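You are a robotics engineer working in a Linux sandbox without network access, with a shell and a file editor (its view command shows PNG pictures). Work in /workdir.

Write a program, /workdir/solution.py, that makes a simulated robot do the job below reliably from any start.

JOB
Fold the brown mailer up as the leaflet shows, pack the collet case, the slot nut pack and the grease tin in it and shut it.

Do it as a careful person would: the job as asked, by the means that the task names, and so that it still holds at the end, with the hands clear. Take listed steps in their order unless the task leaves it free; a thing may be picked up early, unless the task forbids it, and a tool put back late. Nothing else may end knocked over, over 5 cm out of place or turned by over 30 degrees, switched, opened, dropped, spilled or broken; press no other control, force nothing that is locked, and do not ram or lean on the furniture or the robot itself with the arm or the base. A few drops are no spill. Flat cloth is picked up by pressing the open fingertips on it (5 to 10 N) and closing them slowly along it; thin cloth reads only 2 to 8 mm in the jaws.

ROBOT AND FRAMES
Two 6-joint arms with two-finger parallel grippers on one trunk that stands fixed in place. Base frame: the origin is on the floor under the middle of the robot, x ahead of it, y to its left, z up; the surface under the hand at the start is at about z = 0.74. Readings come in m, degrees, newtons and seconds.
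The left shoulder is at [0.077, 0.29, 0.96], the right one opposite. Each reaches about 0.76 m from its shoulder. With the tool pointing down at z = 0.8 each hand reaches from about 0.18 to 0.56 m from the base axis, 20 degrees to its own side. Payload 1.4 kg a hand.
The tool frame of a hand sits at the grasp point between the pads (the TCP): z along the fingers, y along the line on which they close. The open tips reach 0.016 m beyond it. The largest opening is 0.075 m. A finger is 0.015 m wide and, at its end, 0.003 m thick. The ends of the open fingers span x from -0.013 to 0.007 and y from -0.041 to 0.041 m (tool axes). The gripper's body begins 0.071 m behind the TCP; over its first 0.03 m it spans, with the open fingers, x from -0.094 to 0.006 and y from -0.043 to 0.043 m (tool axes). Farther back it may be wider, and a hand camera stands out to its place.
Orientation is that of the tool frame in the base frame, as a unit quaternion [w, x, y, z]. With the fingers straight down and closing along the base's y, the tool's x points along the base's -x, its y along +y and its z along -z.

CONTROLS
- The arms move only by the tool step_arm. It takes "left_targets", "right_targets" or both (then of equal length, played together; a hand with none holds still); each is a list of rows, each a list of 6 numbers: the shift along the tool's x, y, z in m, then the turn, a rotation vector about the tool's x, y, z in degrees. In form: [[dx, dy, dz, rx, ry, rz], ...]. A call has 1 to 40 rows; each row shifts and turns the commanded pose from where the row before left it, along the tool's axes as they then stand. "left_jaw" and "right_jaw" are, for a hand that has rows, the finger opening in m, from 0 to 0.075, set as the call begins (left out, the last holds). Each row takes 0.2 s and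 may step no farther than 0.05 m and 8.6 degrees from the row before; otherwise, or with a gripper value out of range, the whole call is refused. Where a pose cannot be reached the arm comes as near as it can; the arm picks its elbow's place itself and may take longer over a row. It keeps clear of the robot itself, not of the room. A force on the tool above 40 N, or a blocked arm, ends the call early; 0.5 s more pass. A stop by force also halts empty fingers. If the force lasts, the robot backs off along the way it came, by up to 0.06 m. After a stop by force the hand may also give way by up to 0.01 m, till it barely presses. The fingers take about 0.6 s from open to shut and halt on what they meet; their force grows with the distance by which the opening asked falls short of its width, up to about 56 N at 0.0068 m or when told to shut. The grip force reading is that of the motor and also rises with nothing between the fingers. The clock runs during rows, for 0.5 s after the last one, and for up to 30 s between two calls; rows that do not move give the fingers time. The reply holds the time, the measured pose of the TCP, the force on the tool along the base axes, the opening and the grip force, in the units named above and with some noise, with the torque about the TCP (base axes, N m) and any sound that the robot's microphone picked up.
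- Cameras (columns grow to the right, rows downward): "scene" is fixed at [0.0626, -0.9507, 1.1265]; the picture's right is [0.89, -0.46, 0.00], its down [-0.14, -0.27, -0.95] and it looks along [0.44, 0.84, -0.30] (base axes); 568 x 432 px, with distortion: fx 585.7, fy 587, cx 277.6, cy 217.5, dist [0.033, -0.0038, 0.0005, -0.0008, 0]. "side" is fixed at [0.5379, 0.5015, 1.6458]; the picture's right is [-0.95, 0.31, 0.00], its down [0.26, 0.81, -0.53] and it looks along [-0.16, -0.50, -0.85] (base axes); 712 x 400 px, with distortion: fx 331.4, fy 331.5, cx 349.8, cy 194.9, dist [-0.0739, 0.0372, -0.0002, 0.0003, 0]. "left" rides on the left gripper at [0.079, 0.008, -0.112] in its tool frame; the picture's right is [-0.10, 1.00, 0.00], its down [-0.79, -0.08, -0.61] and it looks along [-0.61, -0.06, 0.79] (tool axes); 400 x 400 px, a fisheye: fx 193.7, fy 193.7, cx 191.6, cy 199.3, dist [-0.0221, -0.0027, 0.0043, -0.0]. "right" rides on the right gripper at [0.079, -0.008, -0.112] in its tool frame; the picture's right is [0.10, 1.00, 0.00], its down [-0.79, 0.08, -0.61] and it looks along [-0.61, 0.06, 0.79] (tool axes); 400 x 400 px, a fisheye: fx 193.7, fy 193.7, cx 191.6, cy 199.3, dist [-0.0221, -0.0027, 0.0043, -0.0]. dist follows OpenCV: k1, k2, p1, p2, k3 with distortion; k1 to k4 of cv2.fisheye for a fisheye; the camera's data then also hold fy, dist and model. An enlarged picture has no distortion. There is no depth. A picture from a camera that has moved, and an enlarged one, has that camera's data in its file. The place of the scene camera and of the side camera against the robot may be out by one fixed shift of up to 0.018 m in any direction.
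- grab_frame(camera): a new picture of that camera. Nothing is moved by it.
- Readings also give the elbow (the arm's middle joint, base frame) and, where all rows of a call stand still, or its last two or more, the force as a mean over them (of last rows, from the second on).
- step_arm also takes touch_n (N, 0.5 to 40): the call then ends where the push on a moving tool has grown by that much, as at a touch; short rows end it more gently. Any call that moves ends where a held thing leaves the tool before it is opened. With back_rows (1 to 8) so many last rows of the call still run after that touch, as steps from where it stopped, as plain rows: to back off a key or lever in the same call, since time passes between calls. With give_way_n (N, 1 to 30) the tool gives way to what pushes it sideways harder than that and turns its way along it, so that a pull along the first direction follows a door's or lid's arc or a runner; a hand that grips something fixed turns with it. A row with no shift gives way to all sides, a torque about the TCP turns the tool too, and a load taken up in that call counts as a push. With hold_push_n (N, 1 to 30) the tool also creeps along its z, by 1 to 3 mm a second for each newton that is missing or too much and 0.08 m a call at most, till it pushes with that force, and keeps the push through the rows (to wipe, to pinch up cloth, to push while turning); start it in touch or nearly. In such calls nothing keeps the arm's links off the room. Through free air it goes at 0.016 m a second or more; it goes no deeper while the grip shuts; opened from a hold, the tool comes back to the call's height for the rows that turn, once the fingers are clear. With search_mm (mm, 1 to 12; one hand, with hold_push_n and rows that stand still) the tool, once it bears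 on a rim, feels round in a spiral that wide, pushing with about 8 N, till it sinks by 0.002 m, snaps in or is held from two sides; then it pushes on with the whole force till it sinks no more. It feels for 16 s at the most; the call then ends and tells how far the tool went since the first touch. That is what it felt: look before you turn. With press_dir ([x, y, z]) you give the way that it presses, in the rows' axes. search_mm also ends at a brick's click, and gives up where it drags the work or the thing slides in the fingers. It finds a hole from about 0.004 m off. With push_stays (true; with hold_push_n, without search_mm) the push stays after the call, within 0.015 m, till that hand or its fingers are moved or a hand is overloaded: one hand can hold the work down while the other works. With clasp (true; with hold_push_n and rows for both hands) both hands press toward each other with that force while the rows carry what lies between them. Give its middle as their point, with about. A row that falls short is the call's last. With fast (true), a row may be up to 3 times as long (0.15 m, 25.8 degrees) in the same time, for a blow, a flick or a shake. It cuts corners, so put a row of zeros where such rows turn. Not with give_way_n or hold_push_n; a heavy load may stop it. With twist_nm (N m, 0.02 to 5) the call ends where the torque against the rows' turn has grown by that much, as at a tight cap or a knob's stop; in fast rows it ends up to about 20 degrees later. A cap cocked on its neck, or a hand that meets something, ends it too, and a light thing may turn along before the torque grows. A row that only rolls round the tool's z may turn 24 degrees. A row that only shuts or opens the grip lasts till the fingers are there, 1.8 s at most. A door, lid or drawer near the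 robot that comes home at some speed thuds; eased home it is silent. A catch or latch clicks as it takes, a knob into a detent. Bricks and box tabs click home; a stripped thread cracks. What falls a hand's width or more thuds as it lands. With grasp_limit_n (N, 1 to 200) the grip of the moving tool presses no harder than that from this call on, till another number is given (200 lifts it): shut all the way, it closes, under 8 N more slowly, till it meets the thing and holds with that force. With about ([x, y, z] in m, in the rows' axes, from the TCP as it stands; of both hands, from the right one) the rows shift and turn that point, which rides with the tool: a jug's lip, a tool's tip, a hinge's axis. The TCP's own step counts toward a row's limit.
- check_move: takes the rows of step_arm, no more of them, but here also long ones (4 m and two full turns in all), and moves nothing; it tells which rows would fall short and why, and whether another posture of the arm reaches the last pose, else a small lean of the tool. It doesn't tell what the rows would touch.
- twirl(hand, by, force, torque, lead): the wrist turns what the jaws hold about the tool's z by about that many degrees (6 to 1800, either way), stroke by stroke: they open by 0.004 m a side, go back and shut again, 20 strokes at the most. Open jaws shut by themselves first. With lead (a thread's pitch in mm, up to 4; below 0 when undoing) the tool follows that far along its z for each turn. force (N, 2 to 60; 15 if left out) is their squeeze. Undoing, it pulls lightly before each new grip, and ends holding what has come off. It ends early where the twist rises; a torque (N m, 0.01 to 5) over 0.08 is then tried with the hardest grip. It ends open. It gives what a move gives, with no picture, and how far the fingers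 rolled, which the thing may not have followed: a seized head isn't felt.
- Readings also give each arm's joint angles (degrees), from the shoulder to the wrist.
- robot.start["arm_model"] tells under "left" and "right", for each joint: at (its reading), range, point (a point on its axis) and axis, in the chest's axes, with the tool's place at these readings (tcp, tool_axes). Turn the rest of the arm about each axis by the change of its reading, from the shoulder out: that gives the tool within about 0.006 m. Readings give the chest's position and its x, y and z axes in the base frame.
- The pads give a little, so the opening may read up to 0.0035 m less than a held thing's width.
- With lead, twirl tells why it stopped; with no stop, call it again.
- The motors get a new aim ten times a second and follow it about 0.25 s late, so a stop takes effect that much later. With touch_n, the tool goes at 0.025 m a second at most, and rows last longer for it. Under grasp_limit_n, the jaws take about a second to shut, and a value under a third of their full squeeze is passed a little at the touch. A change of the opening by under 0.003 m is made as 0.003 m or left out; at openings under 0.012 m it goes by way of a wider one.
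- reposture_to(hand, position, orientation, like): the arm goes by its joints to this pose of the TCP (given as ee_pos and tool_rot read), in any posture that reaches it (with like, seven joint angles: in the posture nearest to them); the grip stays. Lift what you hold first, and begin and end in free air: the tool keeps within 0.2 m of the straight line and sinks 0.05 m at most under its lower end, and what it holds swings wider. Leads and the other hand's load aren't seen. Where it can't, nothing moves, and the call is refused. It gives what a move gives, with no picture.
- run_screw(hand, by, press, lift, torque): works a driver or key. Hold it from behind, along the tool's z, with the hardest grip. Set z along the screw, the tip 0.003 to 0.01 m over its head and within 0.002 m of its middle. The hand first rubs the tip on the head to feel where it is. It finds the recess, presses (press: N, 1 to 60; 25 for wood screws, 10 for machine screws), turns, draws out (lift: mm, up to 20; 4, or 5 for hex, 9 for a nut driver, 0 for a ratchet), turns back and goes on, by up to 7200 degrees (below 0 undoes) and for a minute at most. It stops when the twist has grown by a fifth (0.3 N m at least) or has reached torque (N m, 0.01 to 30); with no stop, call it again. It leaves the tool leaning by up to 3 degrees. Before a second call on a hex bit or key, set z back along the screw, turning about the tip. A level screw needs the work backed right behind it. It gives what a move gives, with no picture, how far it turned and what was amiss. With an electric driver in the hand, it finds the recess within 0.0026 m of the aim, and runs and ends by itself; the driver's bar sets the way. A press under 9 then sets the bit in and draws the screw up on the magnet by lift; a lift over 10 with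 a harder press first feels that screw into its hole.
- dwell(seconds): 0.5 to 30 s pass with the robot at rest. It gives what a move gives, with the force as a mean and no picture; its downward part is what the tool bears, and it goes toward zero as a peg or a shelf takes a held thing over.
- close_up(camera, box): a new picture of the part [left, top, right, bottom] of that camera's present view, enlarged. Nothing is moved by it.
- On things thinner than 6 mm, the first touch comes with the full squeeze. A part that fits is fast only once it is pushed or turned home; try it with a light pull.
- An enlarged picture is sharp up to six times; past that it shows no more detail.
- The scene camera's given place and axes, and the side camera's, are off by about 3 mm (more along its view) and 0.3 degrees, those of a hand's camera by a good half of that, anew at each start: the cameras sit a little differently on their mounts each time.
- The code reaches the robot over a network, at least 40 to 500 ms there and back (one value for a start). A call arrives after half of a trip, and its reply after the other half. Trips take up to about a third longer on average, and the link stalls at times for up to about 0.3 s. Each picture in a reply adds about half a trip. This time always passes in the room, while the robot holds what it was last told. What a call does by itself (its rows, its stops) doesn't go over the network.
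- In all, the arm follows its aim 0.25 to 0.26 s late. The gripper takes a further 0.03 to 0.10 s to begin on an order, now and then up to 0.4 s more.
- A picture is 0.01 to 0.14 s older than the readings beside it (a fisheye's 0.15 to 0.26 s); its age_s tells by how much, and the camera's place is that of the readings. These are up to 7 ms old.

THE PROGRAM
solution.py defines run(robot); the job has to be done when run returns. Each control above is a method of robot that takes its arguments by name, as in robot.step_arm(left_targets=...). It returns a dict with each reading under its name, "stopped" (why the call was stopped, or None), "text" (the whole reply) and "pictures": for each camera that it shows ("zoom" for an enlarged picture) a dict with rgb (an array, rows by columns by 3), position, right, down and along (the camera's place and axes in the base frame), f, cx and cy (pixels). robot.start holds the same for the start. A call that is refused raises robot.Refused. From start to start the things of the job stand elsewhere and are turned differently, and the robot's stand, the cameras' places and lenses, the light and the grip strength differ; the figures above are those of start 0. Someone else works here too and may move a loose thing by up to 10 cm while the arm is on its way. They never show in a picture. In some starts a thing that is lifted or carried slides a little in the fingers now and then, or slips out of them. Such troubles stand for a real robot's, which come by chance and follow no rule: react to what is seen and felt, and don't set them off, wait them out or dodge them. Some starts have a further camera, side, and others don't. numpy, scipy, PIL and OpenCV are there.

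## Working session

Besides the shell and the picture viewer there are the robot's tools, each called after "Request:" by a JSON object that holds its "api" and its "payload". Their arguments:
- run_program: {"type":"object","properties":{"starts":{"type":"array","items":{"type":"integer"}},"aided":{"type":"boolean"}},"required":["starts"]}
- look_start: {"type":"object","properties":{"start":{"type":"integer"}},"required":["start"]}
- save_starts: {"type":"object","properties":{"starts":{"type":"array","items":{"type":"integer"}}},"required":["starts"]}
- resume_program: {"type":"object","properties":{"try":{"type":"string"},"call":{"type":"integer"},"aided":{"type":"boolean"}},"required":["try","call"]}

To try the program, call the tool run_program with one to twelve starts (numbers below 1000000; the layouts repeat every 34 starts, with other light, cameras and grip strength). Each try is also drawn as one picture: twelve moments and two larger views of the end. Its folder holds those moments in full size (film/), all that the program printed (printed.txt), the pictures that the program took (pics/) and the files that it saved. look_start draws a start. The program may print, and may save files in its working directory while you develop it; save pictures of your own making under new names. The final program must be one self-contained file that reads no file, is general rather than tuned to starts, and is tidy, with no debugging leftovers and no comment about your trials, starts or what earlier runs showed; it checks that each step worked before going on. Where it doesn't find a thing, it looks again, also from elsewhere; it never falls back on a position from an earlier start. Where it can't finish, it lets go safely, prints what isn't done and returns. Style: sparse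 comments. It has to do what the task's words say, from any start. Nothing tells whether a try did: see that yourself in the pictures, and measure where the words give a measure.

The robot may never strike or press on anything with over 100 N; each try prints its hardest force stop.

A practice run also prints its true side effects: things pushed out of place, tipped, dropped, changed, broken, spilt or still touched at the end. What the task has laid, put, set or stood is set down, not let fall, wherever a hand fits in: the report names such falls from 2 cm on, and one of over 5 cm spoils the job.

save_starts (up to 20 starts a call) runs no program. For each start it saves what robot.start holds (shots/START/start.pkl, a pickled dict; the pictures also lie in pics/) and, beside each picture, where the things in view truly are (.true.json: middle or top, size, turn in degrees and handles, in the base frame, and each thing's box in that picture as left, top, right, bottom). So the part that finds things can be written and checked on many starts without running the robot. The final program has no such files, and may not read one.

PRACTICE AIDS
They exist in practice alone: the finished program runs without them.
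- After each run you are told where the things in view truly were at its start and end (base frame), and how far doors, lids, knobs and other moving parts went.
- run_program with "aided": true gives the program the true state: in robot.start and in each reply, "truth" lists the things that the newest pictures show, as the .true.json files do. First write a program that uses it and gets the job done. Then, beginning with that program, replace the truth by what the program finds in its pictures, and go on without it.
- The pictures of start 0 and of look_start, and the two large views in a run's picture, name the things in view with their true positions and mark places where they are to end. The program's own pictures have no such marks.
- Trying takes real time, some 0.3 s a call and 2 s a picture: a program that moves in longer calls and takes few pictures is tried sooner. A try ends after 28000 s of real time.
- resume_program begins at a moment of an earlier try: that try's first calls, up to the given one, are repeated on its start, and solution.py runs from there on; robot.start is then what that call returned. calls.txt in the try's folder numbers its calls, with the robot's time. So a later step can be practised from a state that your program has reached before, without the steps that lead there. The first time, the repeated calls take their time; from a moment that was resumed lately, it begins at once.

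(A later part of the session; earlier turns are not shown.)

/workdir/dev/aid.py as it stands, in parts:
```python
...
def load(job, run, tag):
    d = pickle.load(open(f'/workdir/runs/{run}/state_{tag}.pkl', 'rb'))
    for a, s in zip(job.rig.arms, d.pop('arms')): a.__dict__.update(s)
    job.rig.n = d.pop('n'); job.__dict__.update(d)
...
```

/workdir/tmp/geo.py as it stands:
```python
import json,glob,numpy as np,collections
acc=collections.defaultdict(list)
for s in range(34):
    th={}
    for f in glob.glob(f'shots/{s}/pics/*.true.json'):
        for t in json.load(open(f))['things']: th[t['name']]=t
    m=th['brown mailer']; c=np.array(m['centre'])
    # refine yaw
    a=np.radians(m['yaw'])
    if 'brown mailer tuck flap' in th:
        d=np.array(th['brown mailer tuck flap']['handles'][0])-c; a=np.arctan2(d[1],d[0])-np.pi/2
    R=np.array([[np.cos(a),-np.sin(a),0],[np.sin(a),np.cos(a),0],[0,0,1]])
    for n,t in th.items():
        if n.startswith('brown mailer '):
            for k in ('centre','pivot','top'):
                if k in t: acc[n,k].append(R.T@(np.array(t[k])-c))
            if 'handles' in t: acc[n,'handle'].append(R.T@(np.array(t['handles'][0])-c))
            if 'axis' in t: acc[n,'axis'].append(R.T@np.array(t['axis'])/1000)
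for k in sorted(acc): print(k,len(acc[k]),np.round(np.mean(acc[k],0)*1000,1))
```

View /workdir/tmp/a.png

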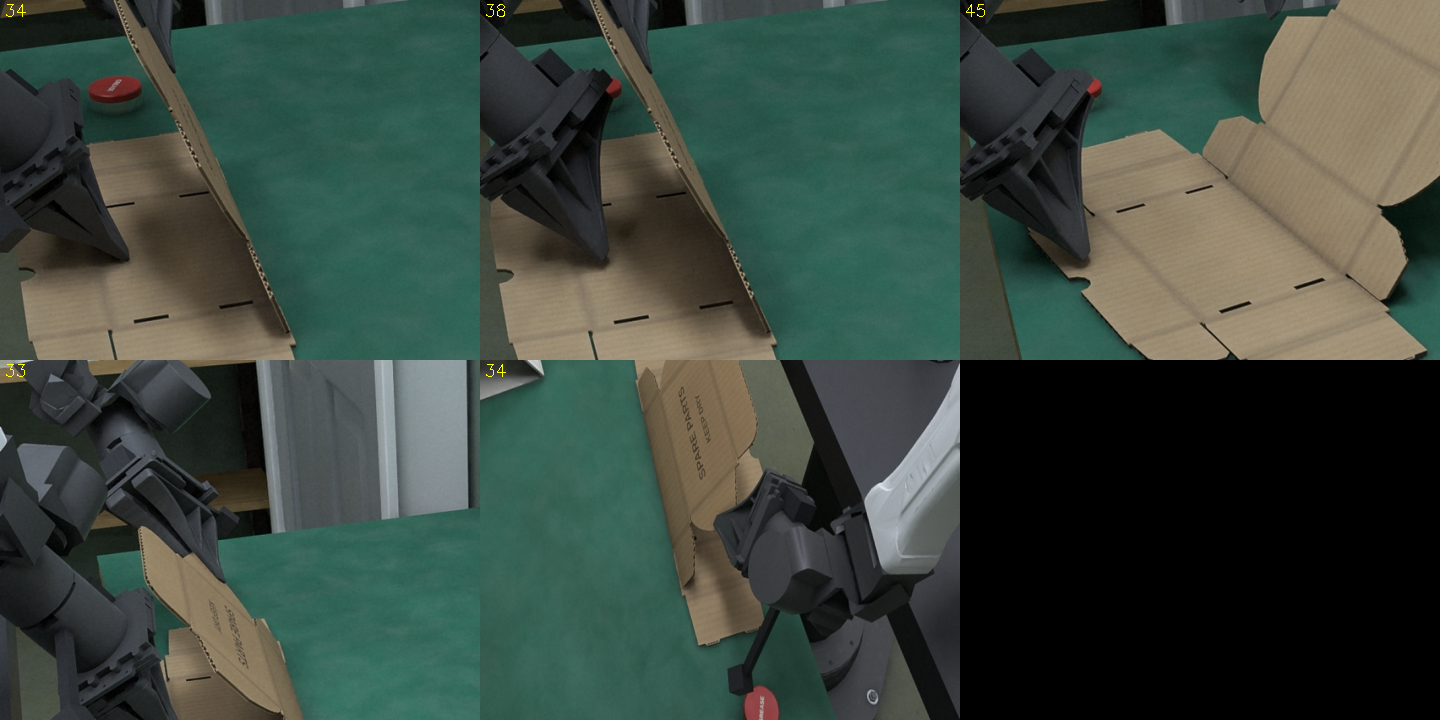

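```bash
cd /workdir; ls; ls runs; wc -l src/*.py dev/*.py
```

```text
__pycache__
dev
pics
runs
shots
solution.py
src
start0
tmp
003_start0
004_start0
005_start9
006_start9
007_start9
008_start9
009_start9
010_start9
011_start9
012_start9
013_start9
014_start9
015_start9
016_start9
017_start9
018_start9
019_start9
020_start9
021_start9
022_start9
  119 src/a_geom.py
   49 src/b_model.py
  203 src/c_robot.py
   70 src/e_steps.py
   55 dev/aid.py
   20 dev/cam.py
   18 dev/e1.py
   31 dev/e2.py
   27 dev/e3.py
   17 dev/e4.py
   92 dev/geo.py
  109 dev/lib0.py
   54 dev/model.py
   13 dev/mont.py
   31 dev/x1.py
    8 dev/x2.py
  916 total
```

```bash
cd /workdir; cat src/a_geom.py src/b_model.py
```

```text
"""Fold the roll-end mailer, pack the three things in it and shut it.

Lengths are in mm and angles in degrees; world z is 0 on the table top.
"""
import cv2
import numpy as np
from scipy.ndimage import map_coordinates
from scipy.spatial.transform import Rotation

A = np.array
TABLE = A([0, 0, 740.])
UP = A([0, 0, 1.])


class Trouble(Exception):
    """A step cannot be finished."""


# ---------------------------------------------------------------- geometry
def sin(a):
    return np.sin(np.radians(a))


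def cos(a):
    return np.cos(np.radians(a))


def unit(v):
    return A(v, float) / np.linalg.norm(v)


def wrap(a):
    return (a + 180) % 360 - 180


def rot(v):
    return cv2.Rodrigues(np.radians(A(v, float)))[0]


def rotvec(R):
    return np.degrees(Rotation.from_matrix(R).as_rotvec())


def Rx(a):
    return rot([a, 0, 0])


def Ry(a):
    return rot([0, a, 0])


def Rz(a):
    return rot([0, 0, a])


def aim(z, x):
    """Tool orientation with the fingers along z and the camera toward x."""
    z = unit(z)
    x = unit(x - z * np.dot(x, z))
    return np.c_[x, np.cross(z, x), z]


# ---------------------------------------------------------------- arm kinematics
LEFT, RIGHT = 1, -1
DOWN = np.diag([-1., 1, -1])
FLANGE = A([[0, 0, 1.], [0, 1, 0], [-1, 0, 0]])
WRIST = A([44, 0, 166.5])
LOW = A([-148, -88, 2, -88, 2, -118.])
HIGH = A([173, 118, 175, 88, 178, 118.])
STIFFNESS = A([80, 80, 80, 10, 10, 10.]) * 1000 * np.pi / 180


def forward(side, q):
    """Tool place and orientation, and a point and the axis of each joint."""
    p = A([60, 300 * side, 220.])
    points, axes = [p], [-side * UP]
    R = Rz(-side * q[0])
    for link, bend in (((20, 0, 0), q[1]), ((0, 0, 264), q[2] - 90), ((245, 0, 60), q[3])):
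        p = p + R @ link
        points.append(p)
        axes.append(R[:, 1])
        R = R @ Ry(bend)
    p = p + R[:, 0] * 74
    axes.append(side * R[:, 2])
    R = R @ Rz(side * (q[4] - 90))
    axes.append(-side * R[:, 0])
    R = R @ Rx(-side * q[5]) @ FLANGE
    return p + R @ WRIST, R, A(points + [p, p]), A(axes)


def inverse(side, p, R):
    """Joint angles for a tool pose; out of reach, the third is below its range."""
    w = p - R @ WRIST - [60, 300 * side, 220]
    turn = np.degrees(np.arctan2(w[1], w[0]))
    M = Rz(-turn) @ R @ FLANGE.T
    pitch = np.arctan2(-M[2, 0], M[0, 0])
    r, z = np.hypot(w[0], w[1]) - 20 - 74 * np.cos(pitch), w[2] + 74 * np.sin(pitch)
    upper, lower = 264, np.hypot(245, 60)
    c = (r * r + z * z - upper ** 2 - lower ** 2) / (2 * upper * lower)
    elbow = np.arccos(np.clip(c, -1, 1))
    q2 = np.arctan2(r, z) - np.arctan2(lower * np.sin(elbow), upper + lower * np.cos(elbow))
    q3 = elbow + np.arctan2(60, 245)
    q = np.degrees([0, q2, q3, pitch - q2 - q3 + np.pi / 2, np.pi / 2 + side * np.arcsin(np.clip(M[1, 0], -1, 1)),
                    -side * np.arctan2(-M[1, 2], M[1, 1])])
    q[0] = -side * turn
    if c > 1:
        q[2] = -100 * (c - 1)
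    return q


def leeway(side, p, R):
    """Degrees left to the nearest joint limit or to the stretched arm."""
    q = inverse(side, p, R)
    return min((q - LOW).min(), (HIGH - q).min(), q[2] - 24)


def lean(toward, tilt, camera):
    """Fingers down, the wrist tilted toward one compass angle and the camera turned toward another."""
    return rot(tilt * A([-sin(toward), cos(toward), 0])) @ Rz(camera + 180) @ DOWN


# ---------------------------------------------------------------- the mailer
# Its frame: u along the length, v toward the lid, z up. L is the end with u < 0.
def _mirror(outline):
    return [(-u, v) for u, v in outline[::-1]]


def _both(outline):
    return outline + _mirror(outline)


def _panels():
    ear = [(90, 57), (136.5, 57), (140, 60.5), (140, 88.5), (115.5, 102.6), (90, 105)]
    wing = [(82, 108.5), (95, 111), (104, 118), (114, 131), (125.8, 154), (125.8, 189), (82, 204.5)]
    panels = {
        'base': (None, (0, 0), (0, 1), _both([(93.2, -54), (93.2, 54)])),
        'front': ('base', (0, -54), (0, -1), _both([(90, -106.6), (90, -54)])),
        'back': ('base', (0, 54), (0, 1), _both([(90, 54), (90, 107.1)])),
        'lid': ('back', (0, 107.1), (0, 1), _both([(82, 107.1), (82, 211.7)])),
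        'tuck': ('lid', (0, 211.7), (0, 1), _both([(77.3, 211.7), (77.3, 240), (74, 248), (68, 254.5), (56, 257.3)]))}
    for end, s in (('L', -1), ('R', 1)):
        for name, parent, crease, outline in (
                ('front ear', 'front', 90, [(u, -v) for u, v in ear[::-1]]),
                ('back ear', 'back', 90, ear),
                ('wing', 'lid', 82, wing),
                ('outer', 'base', 93.2, [(93.2, -55.3), (146.3, -55.3), (146.3, 55.3), (93.2, 55.3)]),
                ('top', 'outer' + end, 146.3, [(146.3, -52), (153.1, -51.6), (153.1, 51.6), (146.3, 52)]),
                ('inner', 'top' + end, 153.1, [(153.1, -51.6), (204.2, -48.3), (204.2, 48.3), (153.1, 51.6)])):
            panels[name + end] = parent, (crease * s, 0), (s, 0), outline if s > 0 else _mirror(outline)
    return panels


# name: parent, point on the crease, way from the crease to the free edge, outline
PANELS = _panels()
NAMES = list(PANELS)
CREASES = NAMES[1:]
HALF = 1.5


def panel_frames(angles):
    """Rotation and shift that take each panel's flat (u, v, 0) into the mailer's frame."""
    frames = {'base': (np.eye(3), UP * HALF)}
    for name in CREASES:
        parent, (u, v), (du, dv), _ = PANELS[name]
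        R, t = frames[parent]
        turn, p = rot(A([dv, -du, 0]) * angles.get(name, 0.)), A([u, v, 0.])
        frames[name] = R @ turn, t + R @ (p - turn @ p)
    return frames
```

```bash
cd /workdir; cat src/c_robot.py src/e_steps.py
```

```text
# ---------------------------------------------------------------- the arms
BACKLASH = A([.16, .04, 0, .03, .08, .03])
SAG = A([0, .04, .085, .34, .3, 0]) * 9.8e-3
BENCH = A([380, 0, 0.])
TIP = A([0, 0, 16.])
NO_FORCE = np.zeros(3)


def true_pose(side, q, way, fix):
    """Where the tool is at joint readings q; fix holds joint, base and wrist offsets."""
    p, R, points, axes = forward(side, q)
    weight = np.zeros(6)
    for centre, kg, last in (((points[1] + points[2]) / 2, 1.5, 2), ((points[2] + points[3]) / 2, 1., 3),
                             (points[4], .8, 4), (p - R @ [30, 0, 90], .6, 6)):
        lever = centre - points[:last]
        weight[:last] += kg * (axes[:last, 1] * lever[:, 0] - axes[:last, 0] * lever[:, 1])
    p, R = forward(side, q + fix[:6] + SAG * weight - BACKLASH * way)[:2]
    tilt = rot(fix[9:12])
    return BENCH + tilt @ (p + R @ fix[12:15] - BENCH) + fix[6:9], tilt @ R @ rot(fix[15:])


class Arm:
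    """One arm: its calibration, its joint friction and the pose last commanded."""

    def __init__(self, name, side, reading):
        self.name, self.side = name, side
        self.fix = np.zeros(18)
        self.tips = np.zeros(3)
        self.lag = {1: A([.22, .55, .55, .3, .55, .43]), -1: A([.22, 1.05, .3, .65, .38, .5])}
        self.way = np.zeros(6)
        self.q = None
        self.read(reading)
        self.jaw, self.adrift = self.width, False
        self.reset()

    def read(self, reading):
        w, x, y, z = reading[self.name + '_tool_rot']
        self.shown = A(reading[self.name + '_ee_pos']) * 1000 - TABLE, Rotation.from_quat([x, y, z, w]).as_matrix()
        self.q = inverse(self.side, *self.shown)
        self.width = reading[self.name + '_width'] * 1000
        self.force = A(reading.get(self.name + '_mean force', reading[self.name + '_wrist_force']))

    def reset(self):
        self.sent, self.goal, self.trim = self.shown, self.q, np.zeros(6)
        self.push = NO_FORCE

    def pose(self, q=None):
        p, R = true_pose(self.side, self.q if q is None else q, self.way, self.fix)
        return p + R @ self.tips, R

    def point(self, at=TIP):
        p, R = self.pose()
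        return p + R @ at

    def solve(self, p, R):
        """Joint readings at which the tool truly has this pose."""
        pa, Ra = p, R
        for _ in range(3):
            q = inverse(self.side, pa, Ra)
            pt, Rt = self.pose(q)
            pa, Ra = pa + p - pt, R @ Rt.T @ Ra
        return inverse(self.side, pa, Ra)

    def row(self, q, at=TIP, push=NO_FORCE):
        """Command that brings the joints to q against their friction, while the tool point pushes."""
        step = q - self.goal
        turned = (abs(step) > .06) & (np.sign(step) != self.way)
        self.way = np.where(turned, np.sign(step), self.way)
        self.trim = np.where(turned, 0, self.trim)
        self.goal, self.push = q, push
        p, R, points, axes = forward(self.side, q)
        load = np.cross(axes, p + R @ at - points) @ push / STIFFNESS
        lead = np.where(self.way > 0, self.lag[1], self.lag[-1]) * self.way
        return forward(self.side, np.clip(q + load + lead + self.trim, LOW - 1, HIGH + 1))[:2]


class Pose:
    """The tool point `at` (tool axes) at `place` with orientation R, pushing with `push` newtons."""

    def __init__(self, place, R, at=TIP, push=NO_FORCE):
        self.place, self.R, self.at, self.push = A(place, float), R, A(at, float), A(push, float)

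    def tool(self):
        return self.place - self.R @ self.at, self.R


class Rig:
    """Both arms, moved along true world poses."""

    def __init__(self, robot):
        self.robot = robot
        self.left, self.right = Arm('left', LEFT, robot.start), Arm('right', RIGHT, robot.start)
        self.arms = self.left, self.right
        self.reading = robot.start

    def call(self, control, **arguments):
        reply = getattr(self.robot, control)(**arguments)
        if 'left_ee_pos' in reply:
            self.reading = reply
            for arm in self.arms:
                arm.read(reply)
        return reply

    def send(self, poses, jaws=None, **options):
        """Play lists of commanded poses, one list for each arm; False if the robot stopped short."""
        poses = {arm: list(seq) for arm, seq in poses.items()}
        count = max(map(len, poses.values()))
        rows, at = {arm: [] for arm in poses}, {arm: arm.sent for arm in poses}
        for i in range(count):
            steps = {arm: seq[min(i, len(seq) - 1)] for arm, seq in poses.items()}
            n = max(1 + int(max(np.linalg.norm(p - at[arm][0]) / 48, np.linalg.norm(rotvec(at[arm][1].T @ R)) / 8.3))
                    for arm, (p, R) in steps.items())
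            for arm, (p, R) in steps.items():
                p0, R0 = at[arm]
                turn = rotvec(R0.T @ R) / n
                rows[arm] += [np.r_[(R0 @ rot(turn * k)).T @ (p - p0) / n / 1000, turn].tolist() for k in range(n)]
                at[arm] = p, R
        for arm, jaw in (jaws or {}).items():
            arm.jaw = float(np.clip(jaw, 0, 75))
            options[arm.name + '_jaw'] = arm.jaw / 1000
        for first in range(0, max(map(len, rows.values())), 40):
            targets = {arm.name + '_targets': seq[first:first + 40] for arm, seq in rows.items()}
            if self.call('step_arm', **targets, **options)['stopped']:
                for arm in poses:
                    arm.reset()
                    arm.adrift = True
                return False
        for arm in poses:
            arm.sent = at[arm]
        return True

    def line_rows(self, arm, waypoints, speed):
        rows = []
        (p0, R0), push0 = arm.pose(arm.goal), arm.push
        for goal in waypoints:
            start, turn = p0 + R0 @ goal.at, rotvec(R0.T @ goal.R)
            n = 1 + int(max(np.linalg.norm(goal.place - start) / (speed * .2), np.linalg.norm(turn) / min(6, 2 + speed / 25),
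                            np.linalg.norm(goal.push - push0) / (.8 + .25 * np.linalg.norm(push0))))
            for s in np.arange(1, n + 1) / n:
                R = R0 @ rot(turn * s)
                q = arm.solve(start + (goal.place - start) * s - R @ goal.at, R)
                if min((q - LOW).min(), (HIGH - q).min()) < -4:
                    raise Trouble(f'the {arm.name} arm cannot reach')
                rows.append(arm.row(q, goal.at, push0 + (goal.push - push0) * s))
            (p0, R0), push0 = goal.tool(), goal.push
        return rows

    def move(self, arm, *waypoints, speed=100, jaw=None, rest=1, **options):
        """Straight lines through the waypoints at `speed` mm a second."""
        rows = self.line_rows(arm, waypoints, speed) or [arm.sent]
        return self.send({arm: rows + rows[-1:] * rest}, None if jaw is None else {arm: jaw}, **options)

    def swing(self, goals, jaws=None, rest=1):
        """Joint-wise move through free air to one pose for each arm."""
        poses = {}
        for arm, goal in goals.items():
            self.resync(arm)
            q0, (p, R) = arm.goal, goal.tool()
            q1 = arm.solve(p, R)
            n = 1 + int(max(abs(q1 - q0).max() / 7, np.linalg.norm(p - arm.pose(q0)[0]) / 35))
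            rows = [arm.row(q0 + (q1 - q0) * s) for s in np.arange(1, n + 1) / n]
            poses[arm] = rows + rows[-1:] * rest
        return self.send(poses, jaws)

    def resync(self, arm):
        """After a stop the robot's command is only roughly known: set it outright, in free air."""
        if arm.adrift:
            p, R = arm.shown
            x, y, z, w = Rotation.from_matrix(R).as_quat()
            try:
                reply = self.call('reposture_to', hand=arm.name, position=((p + TABLE + UP * 8) / 1000).tolist(),
                                  orientation=[w, x, y, z], like=np.insert(arm.q, 2, 0).tolist())
            except self.robot.Refused:
                return
            arm.reset()
            if not reply['stopped']:
                arm.sent, arm.adrift = (p + UP * 8, R), False

    def settle(self, arm, within=1.):
        """Take out what joint friction has left of the error, in free air."""
        for _ in range(3):
            goal = arm.goal
            error = goal - arm.q
            if np.linalg.norm(arm.pose(goal)[0] - arm.pose()[0]) < within or abs(error).max() > 3:
                return
            short = np.sign(error) == arm.way
            arm.trim = arm.trim + np.where(short, error, 0)
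            arm.goal = np.where(short | (abs(error) < .12), goal, arm.q)
            self.send({arm: [arm.row(goal)] * 2})

    def learn_lag(self, arm):
        """After a move through free air, see how far each joint trails its command."""
        behind = (inverse(arm.side, *arm.sent) - arm.q) * arm.way
        for way, lag in arm.lag.items():
            lag += np.where(arm.way == way, np.clip(behind - lag, -.6, .6) * .25, 0)

    def grip(self, arm, jaw, rows=4, **options):
        return self.send({arm: [arm.sent] * rows}, {arm: jaw}, **options)

    def wait(self, seconds):
        self.call('dwell', seconds=seconds)


# ---------------------------------------------------------------- folding
CORNER = A([6, 0, 16.])


class Job:
    def __init__(self, robot):
        self.rig = Rig(robot)
        self.left, self.right = self.rig.arms
        self.centre, self.axes, self.angles = np.zeros(3), np.eye(3), {}

    def at(self, place, R, at=TIP, push=NO_FORCE):
        """A pose given in the mailer's frame."""
        return Pose(self.centre + self.axes @ A(place, float), self.axes @ R, at, self.axes @ A(push, float))

    def rise(self, arm, by=(0, 0, 60), **options):
        p, R = arm.pose(arm.goal)
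        self.rig.move(arm, Pose(p + R @ TIP + self.axes @ A(by, float), R), **options)

    def hold(self, arm, u, v, R, force=13, at=CORNER):
        """Press the card to the table with shut fingertips."""
        self.rig.swing({arm: self.at((u, v, 45), R, at)}, {arm: 0})
        self.rig.move(arm, self.at((u, v, 14), R, at), rest=0)
        self.rig.move(arm, self.at((u, v, 3), R, at), self.at((u, v, 3), R, at, -3 * UP), self.at((u, v, 3), R, at, -force * UP), speed=25)

    def unhold(self, arm):
        p, R = arm.pose(arm.goal)
        self.rig.move(arm, Pose(p, R, (0, 0, 0)), Pose(p + UP * 45, R, (0, 0, 0)), rest=0)

    def prise(self, arm, edge, inward, length, R, at, angle):
        """Lift a flat flap by friction, a fingertip pushing on its free edge."""
        edge, inward = A([*edge, 0.]), A([*inward, 0.])
        crease = edge + inward * length
        self.rig.swing({arm: self.at(edge - inward * 12 + UP * 35, R, at)}, {arm: 75})
        self.rig.move(arm, self.at(edge - inward * 12 + UP * 10, R, at), rest=0)
        self.rig.move(arm, self.at(edge - inward * 12, R, at), self.at(edge - inward * 11, R, at, -3.5 * UP),
                      self.at(edge, R, at, 2 * inward - 3.5 * UP), self.at(edge, R, at, 7 * inward - 3 * UP), speed=25)
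        tell(self, 'in', arm, at)

        def arc(a, radius=length, press=0., turn=0.):
            out, up = UP * sin(a) - inward * cos(a), UP * cos(a) + inward * sin(a)
            return self.at(crease + out * radius, R, at, turn * up - press * out)

        now, turn = 0., 100 / length
        for _ in range(9):
            self.rig.move(arm, arc(now + 8, length, 6, turn), speed=30, rest=2)
            off = self.local(arm.point(at)) - crease
            before, now = now, np.degrees(np.arctan2(off[2], -off @ inward))
            tell(self, f'up {now:.0f}', arm, at)
            if now > angle or np.hypot(off[2], off @ inward) < length * .75 - 2:
                break
            turn += 25 / length * (now < before + 5)
        self.rig.move(arm, arc(now - 3), arc(now - 10, length + 16), speed=30)
        tell(self, 'off', arm, at)

    def local(self, point):
        return (point - self.centre) @ self.axes

    def on_panel(self, name, angles, place, R, at=TIP, push=NO_FORCE):
        """A pose given in the flat frame of a panel."""
        turn, shift = panel_frames(angles)[name]
        return self.at(turn @ A(place, float) + shift, turn @ R, at, turn @ A(push, float))

    def fork(self, back, lid, wing, skew, push=0, down=0, shift=(0, 0, 0)):
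        pose = self.on_panel('wingL', dict(back=back, lid=lid, wingL=wing), (-102, 160, 0),
                             aim((cos(skew), sin(skew), 0), A([0, -1, 0])), TIP, (0, 0, push))
        pose.place += self.axes @ shift
        pose.push -= UP * down
        return pose
```

```bash
cd /workdir; cat dev/aid.py dev/x1.py dev/b.sh; cat dev/geo.py
```

```text
# ---------------------------------------------------------------- practice aids
import pickle, json, time
np.set_printoptions(precision=1, suppress=True, linewidth=200)
SHORT = {'front wall': 'front', 'back wall': 'back', 'lid': 'lid', 'tuck flap': 'tuck'}
for _w, _e in (('left', 'L'), ('right', 'R')):
    SHORT.update({f'{_w} front ear': 'front ear' + _e, f'{_w} back ear': 'back ear' + _e, f'{_w} lid wing': 'wing' + _e,
                  f'{_w} outer wall': 'outer' + _e, f'{_w} wall top': 'top' + _e, f'{_w} inner wall': 'inner' + _e})
def true_state(reading):
    th = {t['name']: t for t in reading.get('truth', [])}; m = th.get('brown mailer')
    ang = {SHORT[n[13:]]: t['now'] for n, t in th.items() if 'now' in t and n[13:] in SHORT}
    if m is None: return None, None, ang, th
    c = A(m['centre']) * 1000 - TABLE; yaw = m['yaw']; fr = panel_frames(ang); num = 0
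    for n, t in th.items():
        k = SHORT.get(n[13:])
        if k and 'pivot' in t and k[:3] in ('out', 'top') and (k[0] == 'o' or 'outer' + k[-1] in ang):
            R, s = fr[k]; l = R @ [*PANELS[k][1], 0] + s; d = A(t['pivot']) * 1000 - TABLE - c
            num += complex(d[0], d[1]) * complex(l[0], l[1]).conjugate()
    if abs(num) > 1e4: yaw = yaw + np.clip(wrap(np.degrees(np.angle(num)) - yaw), -.5, .5)
    return c, yaw, ang, th
def tell(job, tag='', arm=None, at=TIP):
    c, yaw, ang, th = true_state(job.rig.reading); s = ''
    if arm is not None: s = f' at {(arm.point(at) - job.centre) @ job.axes} F {-arm.force @ job.axes} w{arm.width:.1f}'
    print(f'[{job.rig.n}] {tag}{s} |', '' if c is None else f'{c[0]:.0f},{c[1]:.0f} y{yaw:.1f} t{th["brown mailer"]["tilt"]}',
          ' '.join(f"{k.replace('front ear', 'fe').replace('back ear', 'be')}={v:.0f}" for k, v in ang.items() if abs(v) > 1.5))
def see(job):
    c, yaw, ang, th = true_state(job.rig.reading)
    if c is not None: job.centre, job.axes = A([c[0], c[1], 0]), Rz(yaw)
    job.angles.update(ang)
_call = Rig.call
def _counted(self, control, **k):
    r = _call(self, control, **k); self.n += 1
    if r.get('stopped'): print(f'  [{self.n}] stopped:', r['stopped'][:110])
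    return r
Rig.call = _counted; Rig.n = 0
def snap(job, cam='scene', P=(0, 30, 50), half=170, name=None):
    c = job.cams.get(cam) or job.rig.call('grab_frame', camera=cam)['pictures'][cam]; job.cams[cam] = c
    d = (job.centre + job.axes @ A(P, float) + TABLE) / 1000 - c['position']; z = d @ c['along']
    x = d @ c['right'] / z * c['f'] + c['cx']; y = d @ c['down'] / z * c['f'] + c['cy']; r = half / 1000 / z * c['f']; H, W = c['rgb'].shape[:2]
    im = job.rig.call('close_up', camera=cam, box=[int(max(0, x - r)), int(max(0, y - r * .75)), int(min(W, x + r)), int(min(H, y + r * .75))])['pictures']['zoom']['rgb']
    job.snaps.append(cv2.putText(cv2.resize(im, (480, 360), interpolation=cv2.INTER_AREA), f'{job.rig.n} {name or ""}', (4, 16), 0, .55, (255, 255, 0), 1))
    S = job.snaps + [job.snaps[0] * 0] * (-len(job.snaps) % 3)
    cv2.imwrite('snaps.png', np.vstack([np.hstack(S[i:i + 3]) for i in range(0, len(S), 3)])[..., ::-1])
def save(job, tag):
    d = dict(job.__dict__); rig = d.pop('rig'); d.pop('snaps'); d.pop('left'); d.pop('right'); d['arms'] = [a.__dict__ for a in rig.arms]; d['n'] = rig.n
    pickle.dump(d, open(f'state_{tag}.pkl', 'wb')); print(f'saved {tag} at call {rig.n}')
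def load(job, run, tag):
    d = pickle.load(open(f'/workdir/runs/{run}/state_{tag}.pkl', 'rb'))
    for a, s in zip(job.rig.arms, d.pop('arms')): a.__dict__.update(s)
    job.rig.n = d.pop('n'); job.__dict__.update(d)
def begin(robot, run=None, tag=None):
    job = Job(robot); job.snaps = []; job.cams = {k: v for k, v in robot.start.get('pictures', {}).items() if k in ('scene', 'side')}
    if run: load(job, run, tag)
    return job
def run(robot):
    job = begin(robot); rig = job.rig; L, R = rig.arms; see(job)
    for a in rig.arms: a.fix = pickle.load(open('/workdir/tmp/fix9.pkl', 'rb'))[a.name]
    rig.swing({L: job.at((-170, 100, 150), lean(-90, 20, -90)), R: job.at((100, 100, 150), lean(-45, 40, -90))})
    job.hold(R, 10, 160, lean(-45, 28, -90)); tell(job, 'hold', R, CORNER)
    at = A([6, 37.5, 16])
    job.prise(L, (-125.8, 168), (1, 0), 44, Rx(20) @ lean(180, 15, -90), at, 33)
    job.rise(L, (-20, 0, 20))
    first = (0, 0, 33, 10)
    rig.swing({L: job.fork(*first, shift=(-38, 0, 30))}, {L: 24})
    rig.move(L, job.fork(*first, shift=(-38, 0, 3)), speed=40); rig.settle(L); tell(job, 'low', L, A([0, 15, 16]))
    rig.move(L, job.fork(*first, shift=(0, 0, 1)), speed=40); tell(job, 'under', L, A([0, 15, 16]))
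    rig.grip(L, 0); tell(job, 'shut', L)
    job.unhold(R); job.hold(R, 0, -15, lean(-75, 35, -8), 20); tell(job, 'hold', R, CORNER)
    save(job, 'a')
    for p in ((25, 3, 25, 0, 2), (60, 4, 15, -15, 2), (85, 4, 5, -23, 2)):
        rig.move(L, job.fork(*p), speed=50); tell(job, f'{p}', L)
    job.unhold(R); job.hold(R, 10, -45, lean(-75, 38, -8), 20); tell(job, 'hold', R, CORNER)
    for p in ((100, 4, 0, -27, 2), (110, 4, -3, -28, 1, 3)):
        rig.move(L, job.fork(*p), speed=50); tell(job, f'{p}', L)
    snap(job)
    p, O = R.pose(R.goal); rig.move(R, Pose(p + O @ CORNER, O, CORNER), job.at((40, -70, 12), O, CORNER), job.at((190, -70, 40), O, CORNER)); tell(job, 'gone', L)
    for p in ((125, 4, -6, -27, 0, 3.5), (140, 6, -10, -24, 0, 3.5)):
        rig.move(L, job.fork(*p), speed=50); tell(job, f'{p}', L)
    snap(job)
    rig.wait(8); tell(job, 'waited', L)
    for p in ((120, 0, -6, -27, 0, 1), (100, 0, -3, -27), (80, 0, 3, -23)):
        rig.move(L, job.fork(*p), speed=50); tell(job, f'{p}', L)
    rig.grip(L, 30); tell(job, 'open', L)
    rig.move(L, job.fork(80, 0, 3, -23, shift=(-60, 0, 25))); tell(job, 'out', L); snap(job)
    save(job, 'b')
#!/bin/bash
cd /workdir; cat src/*.py dev/aid.py "$@" > solution.py; python3 -m py_compile solution.py && echo ok
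# offline clearance checks
exec(open('/workdir/src/a_geom.py').read()); exec(open('/workdir/src/b_model.py').read())
np.set_printoptions(precision=1, suppress=True, linewidth=200)
def _box(lo, hi, s):
    g = np.stack(np.meshgrid(*[np.linspace(a, b, max(2, int((b - a) / s) + 1)) for a, b in zip(lo, hi)], indexing='ij'), -1).reshape(-1, 3)
    return g[((abs(g - lo) < 1e-6) | (abs(g - hi) < 1e-6)).any(1)]
def _finger():
    P = []
    for h in list(np.arange(0, 30, 2.5)) + list(np.arange(30, 77, 4)):
        x0 = np.interp(h, [0, 40, 52, 56, 66, 67, 76], [-5, -47, -75, -96, -96, -45, -45]); th = np.interp(h, [0, 25, 62], [3, 8, 22])
        for x in np.linspace(x0, 7, int((7 - x0) / 6) + 2):
            P += [(x, 0, 16 - h), (x, th, 16 - h)]
        P += [(x0, th / 2, 16 - h), (7, th / 2, 16 - h)]
    return A(P)
FING = _finger()
BODY = np.r_[_box((-94, -43, -84), (6, 43, -60), 9), _box((-94, -16, -106), (-74, 16, -84), 10),
             [(-44 + 30 * cos(a), 30 * sin(a), z) for a in range(0, 360, 30) for z in range(-200, -84, 14)]]
CAM = np.r_[_box((66, -13, -137), (96, 13, -107), 10), [(x, 0, -125) for x in range(-10, 70, 8)]]
def hand(side, p, R, jaw):
    f = FING + [0, jaw / 2, 0]; q = inverse(side, p, R); _, _, pts, ax = forward(side, q)
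    d = dict(fp=f, fm=f * [1, -1, 1], body=BODY, cam=CAM + [0, 8 * side, 0]); d = {k: p + v @ R.T for k, v in d.items()}
    d['tip'] = np.r_[d['fp'][FING[:, 2] > 8], d['fm'][FING[:, 2] > 8]]
    d['fp'] = d['fp'][FING[:, 2] <= 8]; d['fm'] = d['fm'][FING[:, 2] <= 8]
    l = unit(pts[4] - pts[3]); o = np.cross(l, ax[3])
    mot = [pts[4] + ax[4] * s + 30 * (l * cos(a) + ax[3] * sin(a)) for a in range(0, 360, 45) for s in (-100, -65, -30)] if 0 else []
    ring = lambda c, e1, e2, r: [c + r * (e1 * cos(a) + e2 * sin(a)) for a in range(0, 360, 45)]
    for s in (35, 65, 100): mot += ring(pts[4] + side * ax[4] * s, l, ax[3], 30)
    for s in (-35, 0, 35): mot += ring(pts[3] + ax[3] * s, l, o, 33)
    e = unit(pts[3] - pts[2])
    for s in np.linspace(0, 1, 8): mot += ring(pts[2] + (pts[3] - pts[2]) * s, ax[3], np.cross(e, ax[3]), 30)
    d['arm'] = A(mot)
    return d
def pdist(P, name, fr):
    R, t = fr[name]; L = (P - t) @ R; poly = A(PANELS[name][3], float); e = np.roll(poly, -1, 0) - poly
    d = L[:, None, :2] - poly; s = np.clip((d * e).sum(-1) / (e * e).sum(-1), 0, 1)
    dd = np.linalg.norm(d - s[..., None] * e, axis=-1).min(1); ins = ((e[:, 0] * d[..., 1] - e[:, 1] * d[..., 0]) >= 0).all(1)
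    return np.hypot(np.where(ins, 0, dd), L[:, 2]) - 1.5
class World:
    def __init__(s, x=380, y=40, yaw=-90): s.c = A([x, y, 0.]); s.B = Rz(yaw)
    def pose(s, P, R, t): return s.c + s.B @ (A(P, float) - R @ t), s.B @ R
    def parts(s, side, P, R, t, jaw): return {k: (v - s.c) @ s.B for k, v in hand(side, *s.pose(P, R, t), jaw).items()}
    def check(s, side, P, R, t, jaw, ang, skip=(), other=None):
        out = [(leeway(side, *s.pose(P, R, t)), 'joint')]; fr = panel_frames(ang); H = s.parts(side, P, R, t, jaw)
        for k, v in H.items():
            if k != 'tip' and (k, 'table') not in skip: out.append((v[:, 2].min(), k + '-table'))
            for n in NAMES:
                if (k, n) in skip or (k == 'tip' and 'tip' in skip) or (k[0] == 'f' and ('f', n) in skip): continue
                out.append((pdist(v, n, fr).min(), k + '-' + n))
            w = v @ s.B.T + s.c
            if k != 'arm': out.append((np.hypot(np.maximum(w[:, 0] - 130, 0), np.maximum(abs(w[:, 2] - 130) - 20, 0)).min(), k + '-plate'))
        if other is not None:
            from scipy.spatial import cKDTree
            T = cKDTree(np.vstack(list(other.values())))
            for k, v in H.items(): out.append((T.query(v)[0].min(), k + '-other'))
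        return sorted(out)
def fmt(o, n=4): return ', '.join(f'{k} {d:.0f}' for d, k in o[:n])
def draw(views, states, size=330):
    rows = []
    for ang, hands in states:
        fr = panel_frames(ang); ims = []
        for az, el in views:
            d = -A([cos(el) * cos(az), cos(el) * sin(az), sin(el)]); r = unit(np.cross(d, UP)); dn = np.cross(d, r); M = A([r, dn, d]); k = size / 520
            im = np.full((size, size, 3), 255, 'u1'); it = []; px = lambda P: (((P - [0, 20, 70]) @ M.T)[:, :2] * k + size / 2).round().astype('i4')
            for n in NAMES:
                P = np.c_[A(PANELS[n][3], float), np.zeros(len(PANELS[n][3]))] @ fr[n][0].T + fr[n][1]
                sh = .75 + .25 * abs(fr[n][0][:, 2] @ unit([.3, -.5, .8])); cv2.fillPoly(im, [px(P)], (int(140 * sh), int(195 * sh), int(235 * sh)))
            for n in NAMES:
                P = np.c_[A(PANELS[n][3], float), np.zeros(len(PANELS[n][3]))] @ fr[n][0].T + fr[n][1]; cv2.polylines(im, [px(P)], True, (20, 60, 110), 1, cv2.LINE_AA)
            for H, col in zip(hands, ((200, 0, 0), (0, 120, 0))):
                for kk, v in H.items():
                    for p in px(v):
                        if 0 <= p[0] < size and 0 <= p[1] < size: cv2.circle(im, tuple(int(a) for a in p), 1 if kk in ('cam', 'arm') else 0, (0, 0, 255) if kk == 'cam' else col, -1)
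            ims.append(im)
        rows.append(np.hstack(ims))
    cv2.imwrite('/workdir/tmp/a.png', np.vstack(rows))
def search(side, items, x0, free=(0, 1, 2), xs=(350, 430), cap=15, n=250, seed=0, y=40):
    """items: list of (P, at, jaw, ang, skip, other); one orientation for all"""
    rng = np.random.default_rng(seed)
    def score(x):
        R = lean(*x); o = []
        for P, at, jaw, ang, skip, oth in items:
            for k, xc in enumerate(xs):
                w = World(xc, y)
                if k == 0: o += w.check(side, P, R, at, jaw, ang, skip, oth)[:3]
                else: o.append((leeway(side, *w.pose(P, R, at)), 'joint'))
        o.sort(); return -np.log(sum(np.exp(-min(d, 60) / 3) for d, _ in o)) * 3, o
    x = A(x0, float); best, bo = score(x)
    for i in range(n):
        t = x.copy(); t[list(free)] += rng.normal(size=len(free)) * rng.choice([3, 10, 30]); t[1] = abs(t[1]); s, o = score(t)
        if s > best: x, best, bo = t, s, o
    return x.round(), fmt(bo, 5)
TIP = A([0, 0, 16.])
```

View /workdir/start0/pics/000_scene.png

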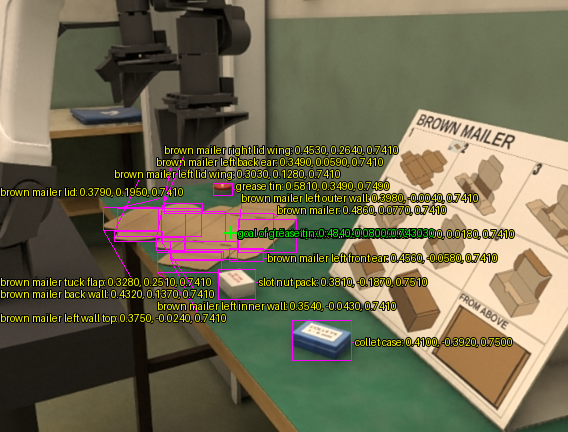

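```bash
cd /workdir; cat dev/x2.py; tail -20 runs/022_start9/printed.txt; tail -8 runs/022_start9/calls.txt | cut -c1-300; ls runs/022_start9 runs/022_start9/film; ls tmp | head -60; python3 -c "
import json
t=json.load(open('shots/9/pics/000_scene.true.json')) if 0 else None
import glob;print(glob.glob('shots/9/*')+glob.glob('shots/9/*/*'))"
```

```text
def run(robot):
    job = begin(robot, '021_start9', 'a'); rig = job.rig; L, R = rig.arms
    for p in ((25, 3, 25, 0, 2), (60, 4, 15, -15, 2), (85, 4, 5, -23, 2), (100, 4, 0, -27, 2)):
        rig.move(L, job.fork(*p), speed=50)
    for p in ((110, 4, -3, -28, 1, 3), (125, 4, -6, -27, 0, 3.5)):
        if p[0] == 110: job.unhold(R); job.rise(R, (150, -60, 0))
        rig.move(L, job.fork(*p), speed=50); tell(job, f'{p}', L); print(rig.reading['text'][:900]); print(L.goal, inverse(LEFT, *L.sent), L.q)
    snap(job, 'scene', (-100, 0, 130), 220); snap(job, 'side', (-150, 0, 130), 220)
left_ee_pos: [0.3452, 0.1222, 0.8357]
left_tool_rot: [0.521, 0.73, 0.407, -0.171]
left_wrist_force: [-2.0, 3.1, 4.9]
left_moment: [-0.12, 0.09, 0.05]
left_width: 0.0022
left_gripper_force: 59.9
left_joint angles: [11.4, 13.4, 0.0, 155.9, -30.5, 32.0, -86.8]
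left_elbow: [0.1388, 0.2841, 1.217]
right_ee_pos: [0.2693, -0.1357, 0.8026]
right_tool_rot: [0.275, -0.595, 0.748, -0.107]
right_wrist_force: [-0.4, 0.9, -0.6]
right_moment: [-0.01, 0.03, -0.03]
right_width: 0.0
right_gripper_force: 43.6
right_joint angles: [54.7, 3.8, 0.0, 154.7, -7.0, 110.1, -27.3]
right_elbow: [0.082, -0.2691, 1.223]
left joints allow a turn about the tool's z of: [30.0, -220.0]
chest position: [-0.0001, -0.0001, 0.96]
chest axes: [[1.0, 0.0, 0.0001], [0.0, 1.0, -0.0001], [-0.0001, 0.0001, 1.0]]
[ 11.7  13.6 155.7 -31.6  32.7 -87.8] [ 12.   14.9 156.8 -29.4  35.2 -87.8] [ 11.4  13.3 156.  -30.5  32.  -86.8]
27 57.5 s step_arm
28 59.5 s step_arm
29 61.7 s step_arm
30 64.4 s step_arm
31 66.0 s step_arm
32 67.8 s step_arm
33 68.0 s close_up
34 68.4 s close_up
runs/022_start9:
calls.txt
film
film.png
pics
printed.txt
snaps.png
solution.py

runs/022_start9/film:
00_0s.png
01_6s.png
02_12s.png
03_18s.png
04_24s.png
05_30s.png
06_44s.png
07_50s.png
08_55s.png
09_62s.png
10_68s.png
11_69s.png
a.png
b.png
cal1.pkl
cal1.py
cal2.py
cal3.py
cal4.py
fit0.py
fix9.pkl
geo.py
k.py
left0.png
left1.png
left2.png
rect.py
side0.png
side1.png
side2.png
t1.py
t2.py
t3.py
top.py
['shots/9/start.pkl', 'shots/9/pics', 'shots/9/pics/000_scene.png', 'shots/9/pics/000_left.json', 'shots/9/pics/000_left.png', 'shots/9/pics/000_side.true.json', 'shots/9/pics/000_scene.json', 'shots/9/pics/000_scene.true.json', 'shots/9/pics/000_right.true.json', 'shots/9/pics/000_right.png', 'shots/9/pics/000_left.true.json', 'shots/9/pics/000_side.json', 'shots/9/pics/000_right.json', 'shots/9/pics/000_side.png']
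```

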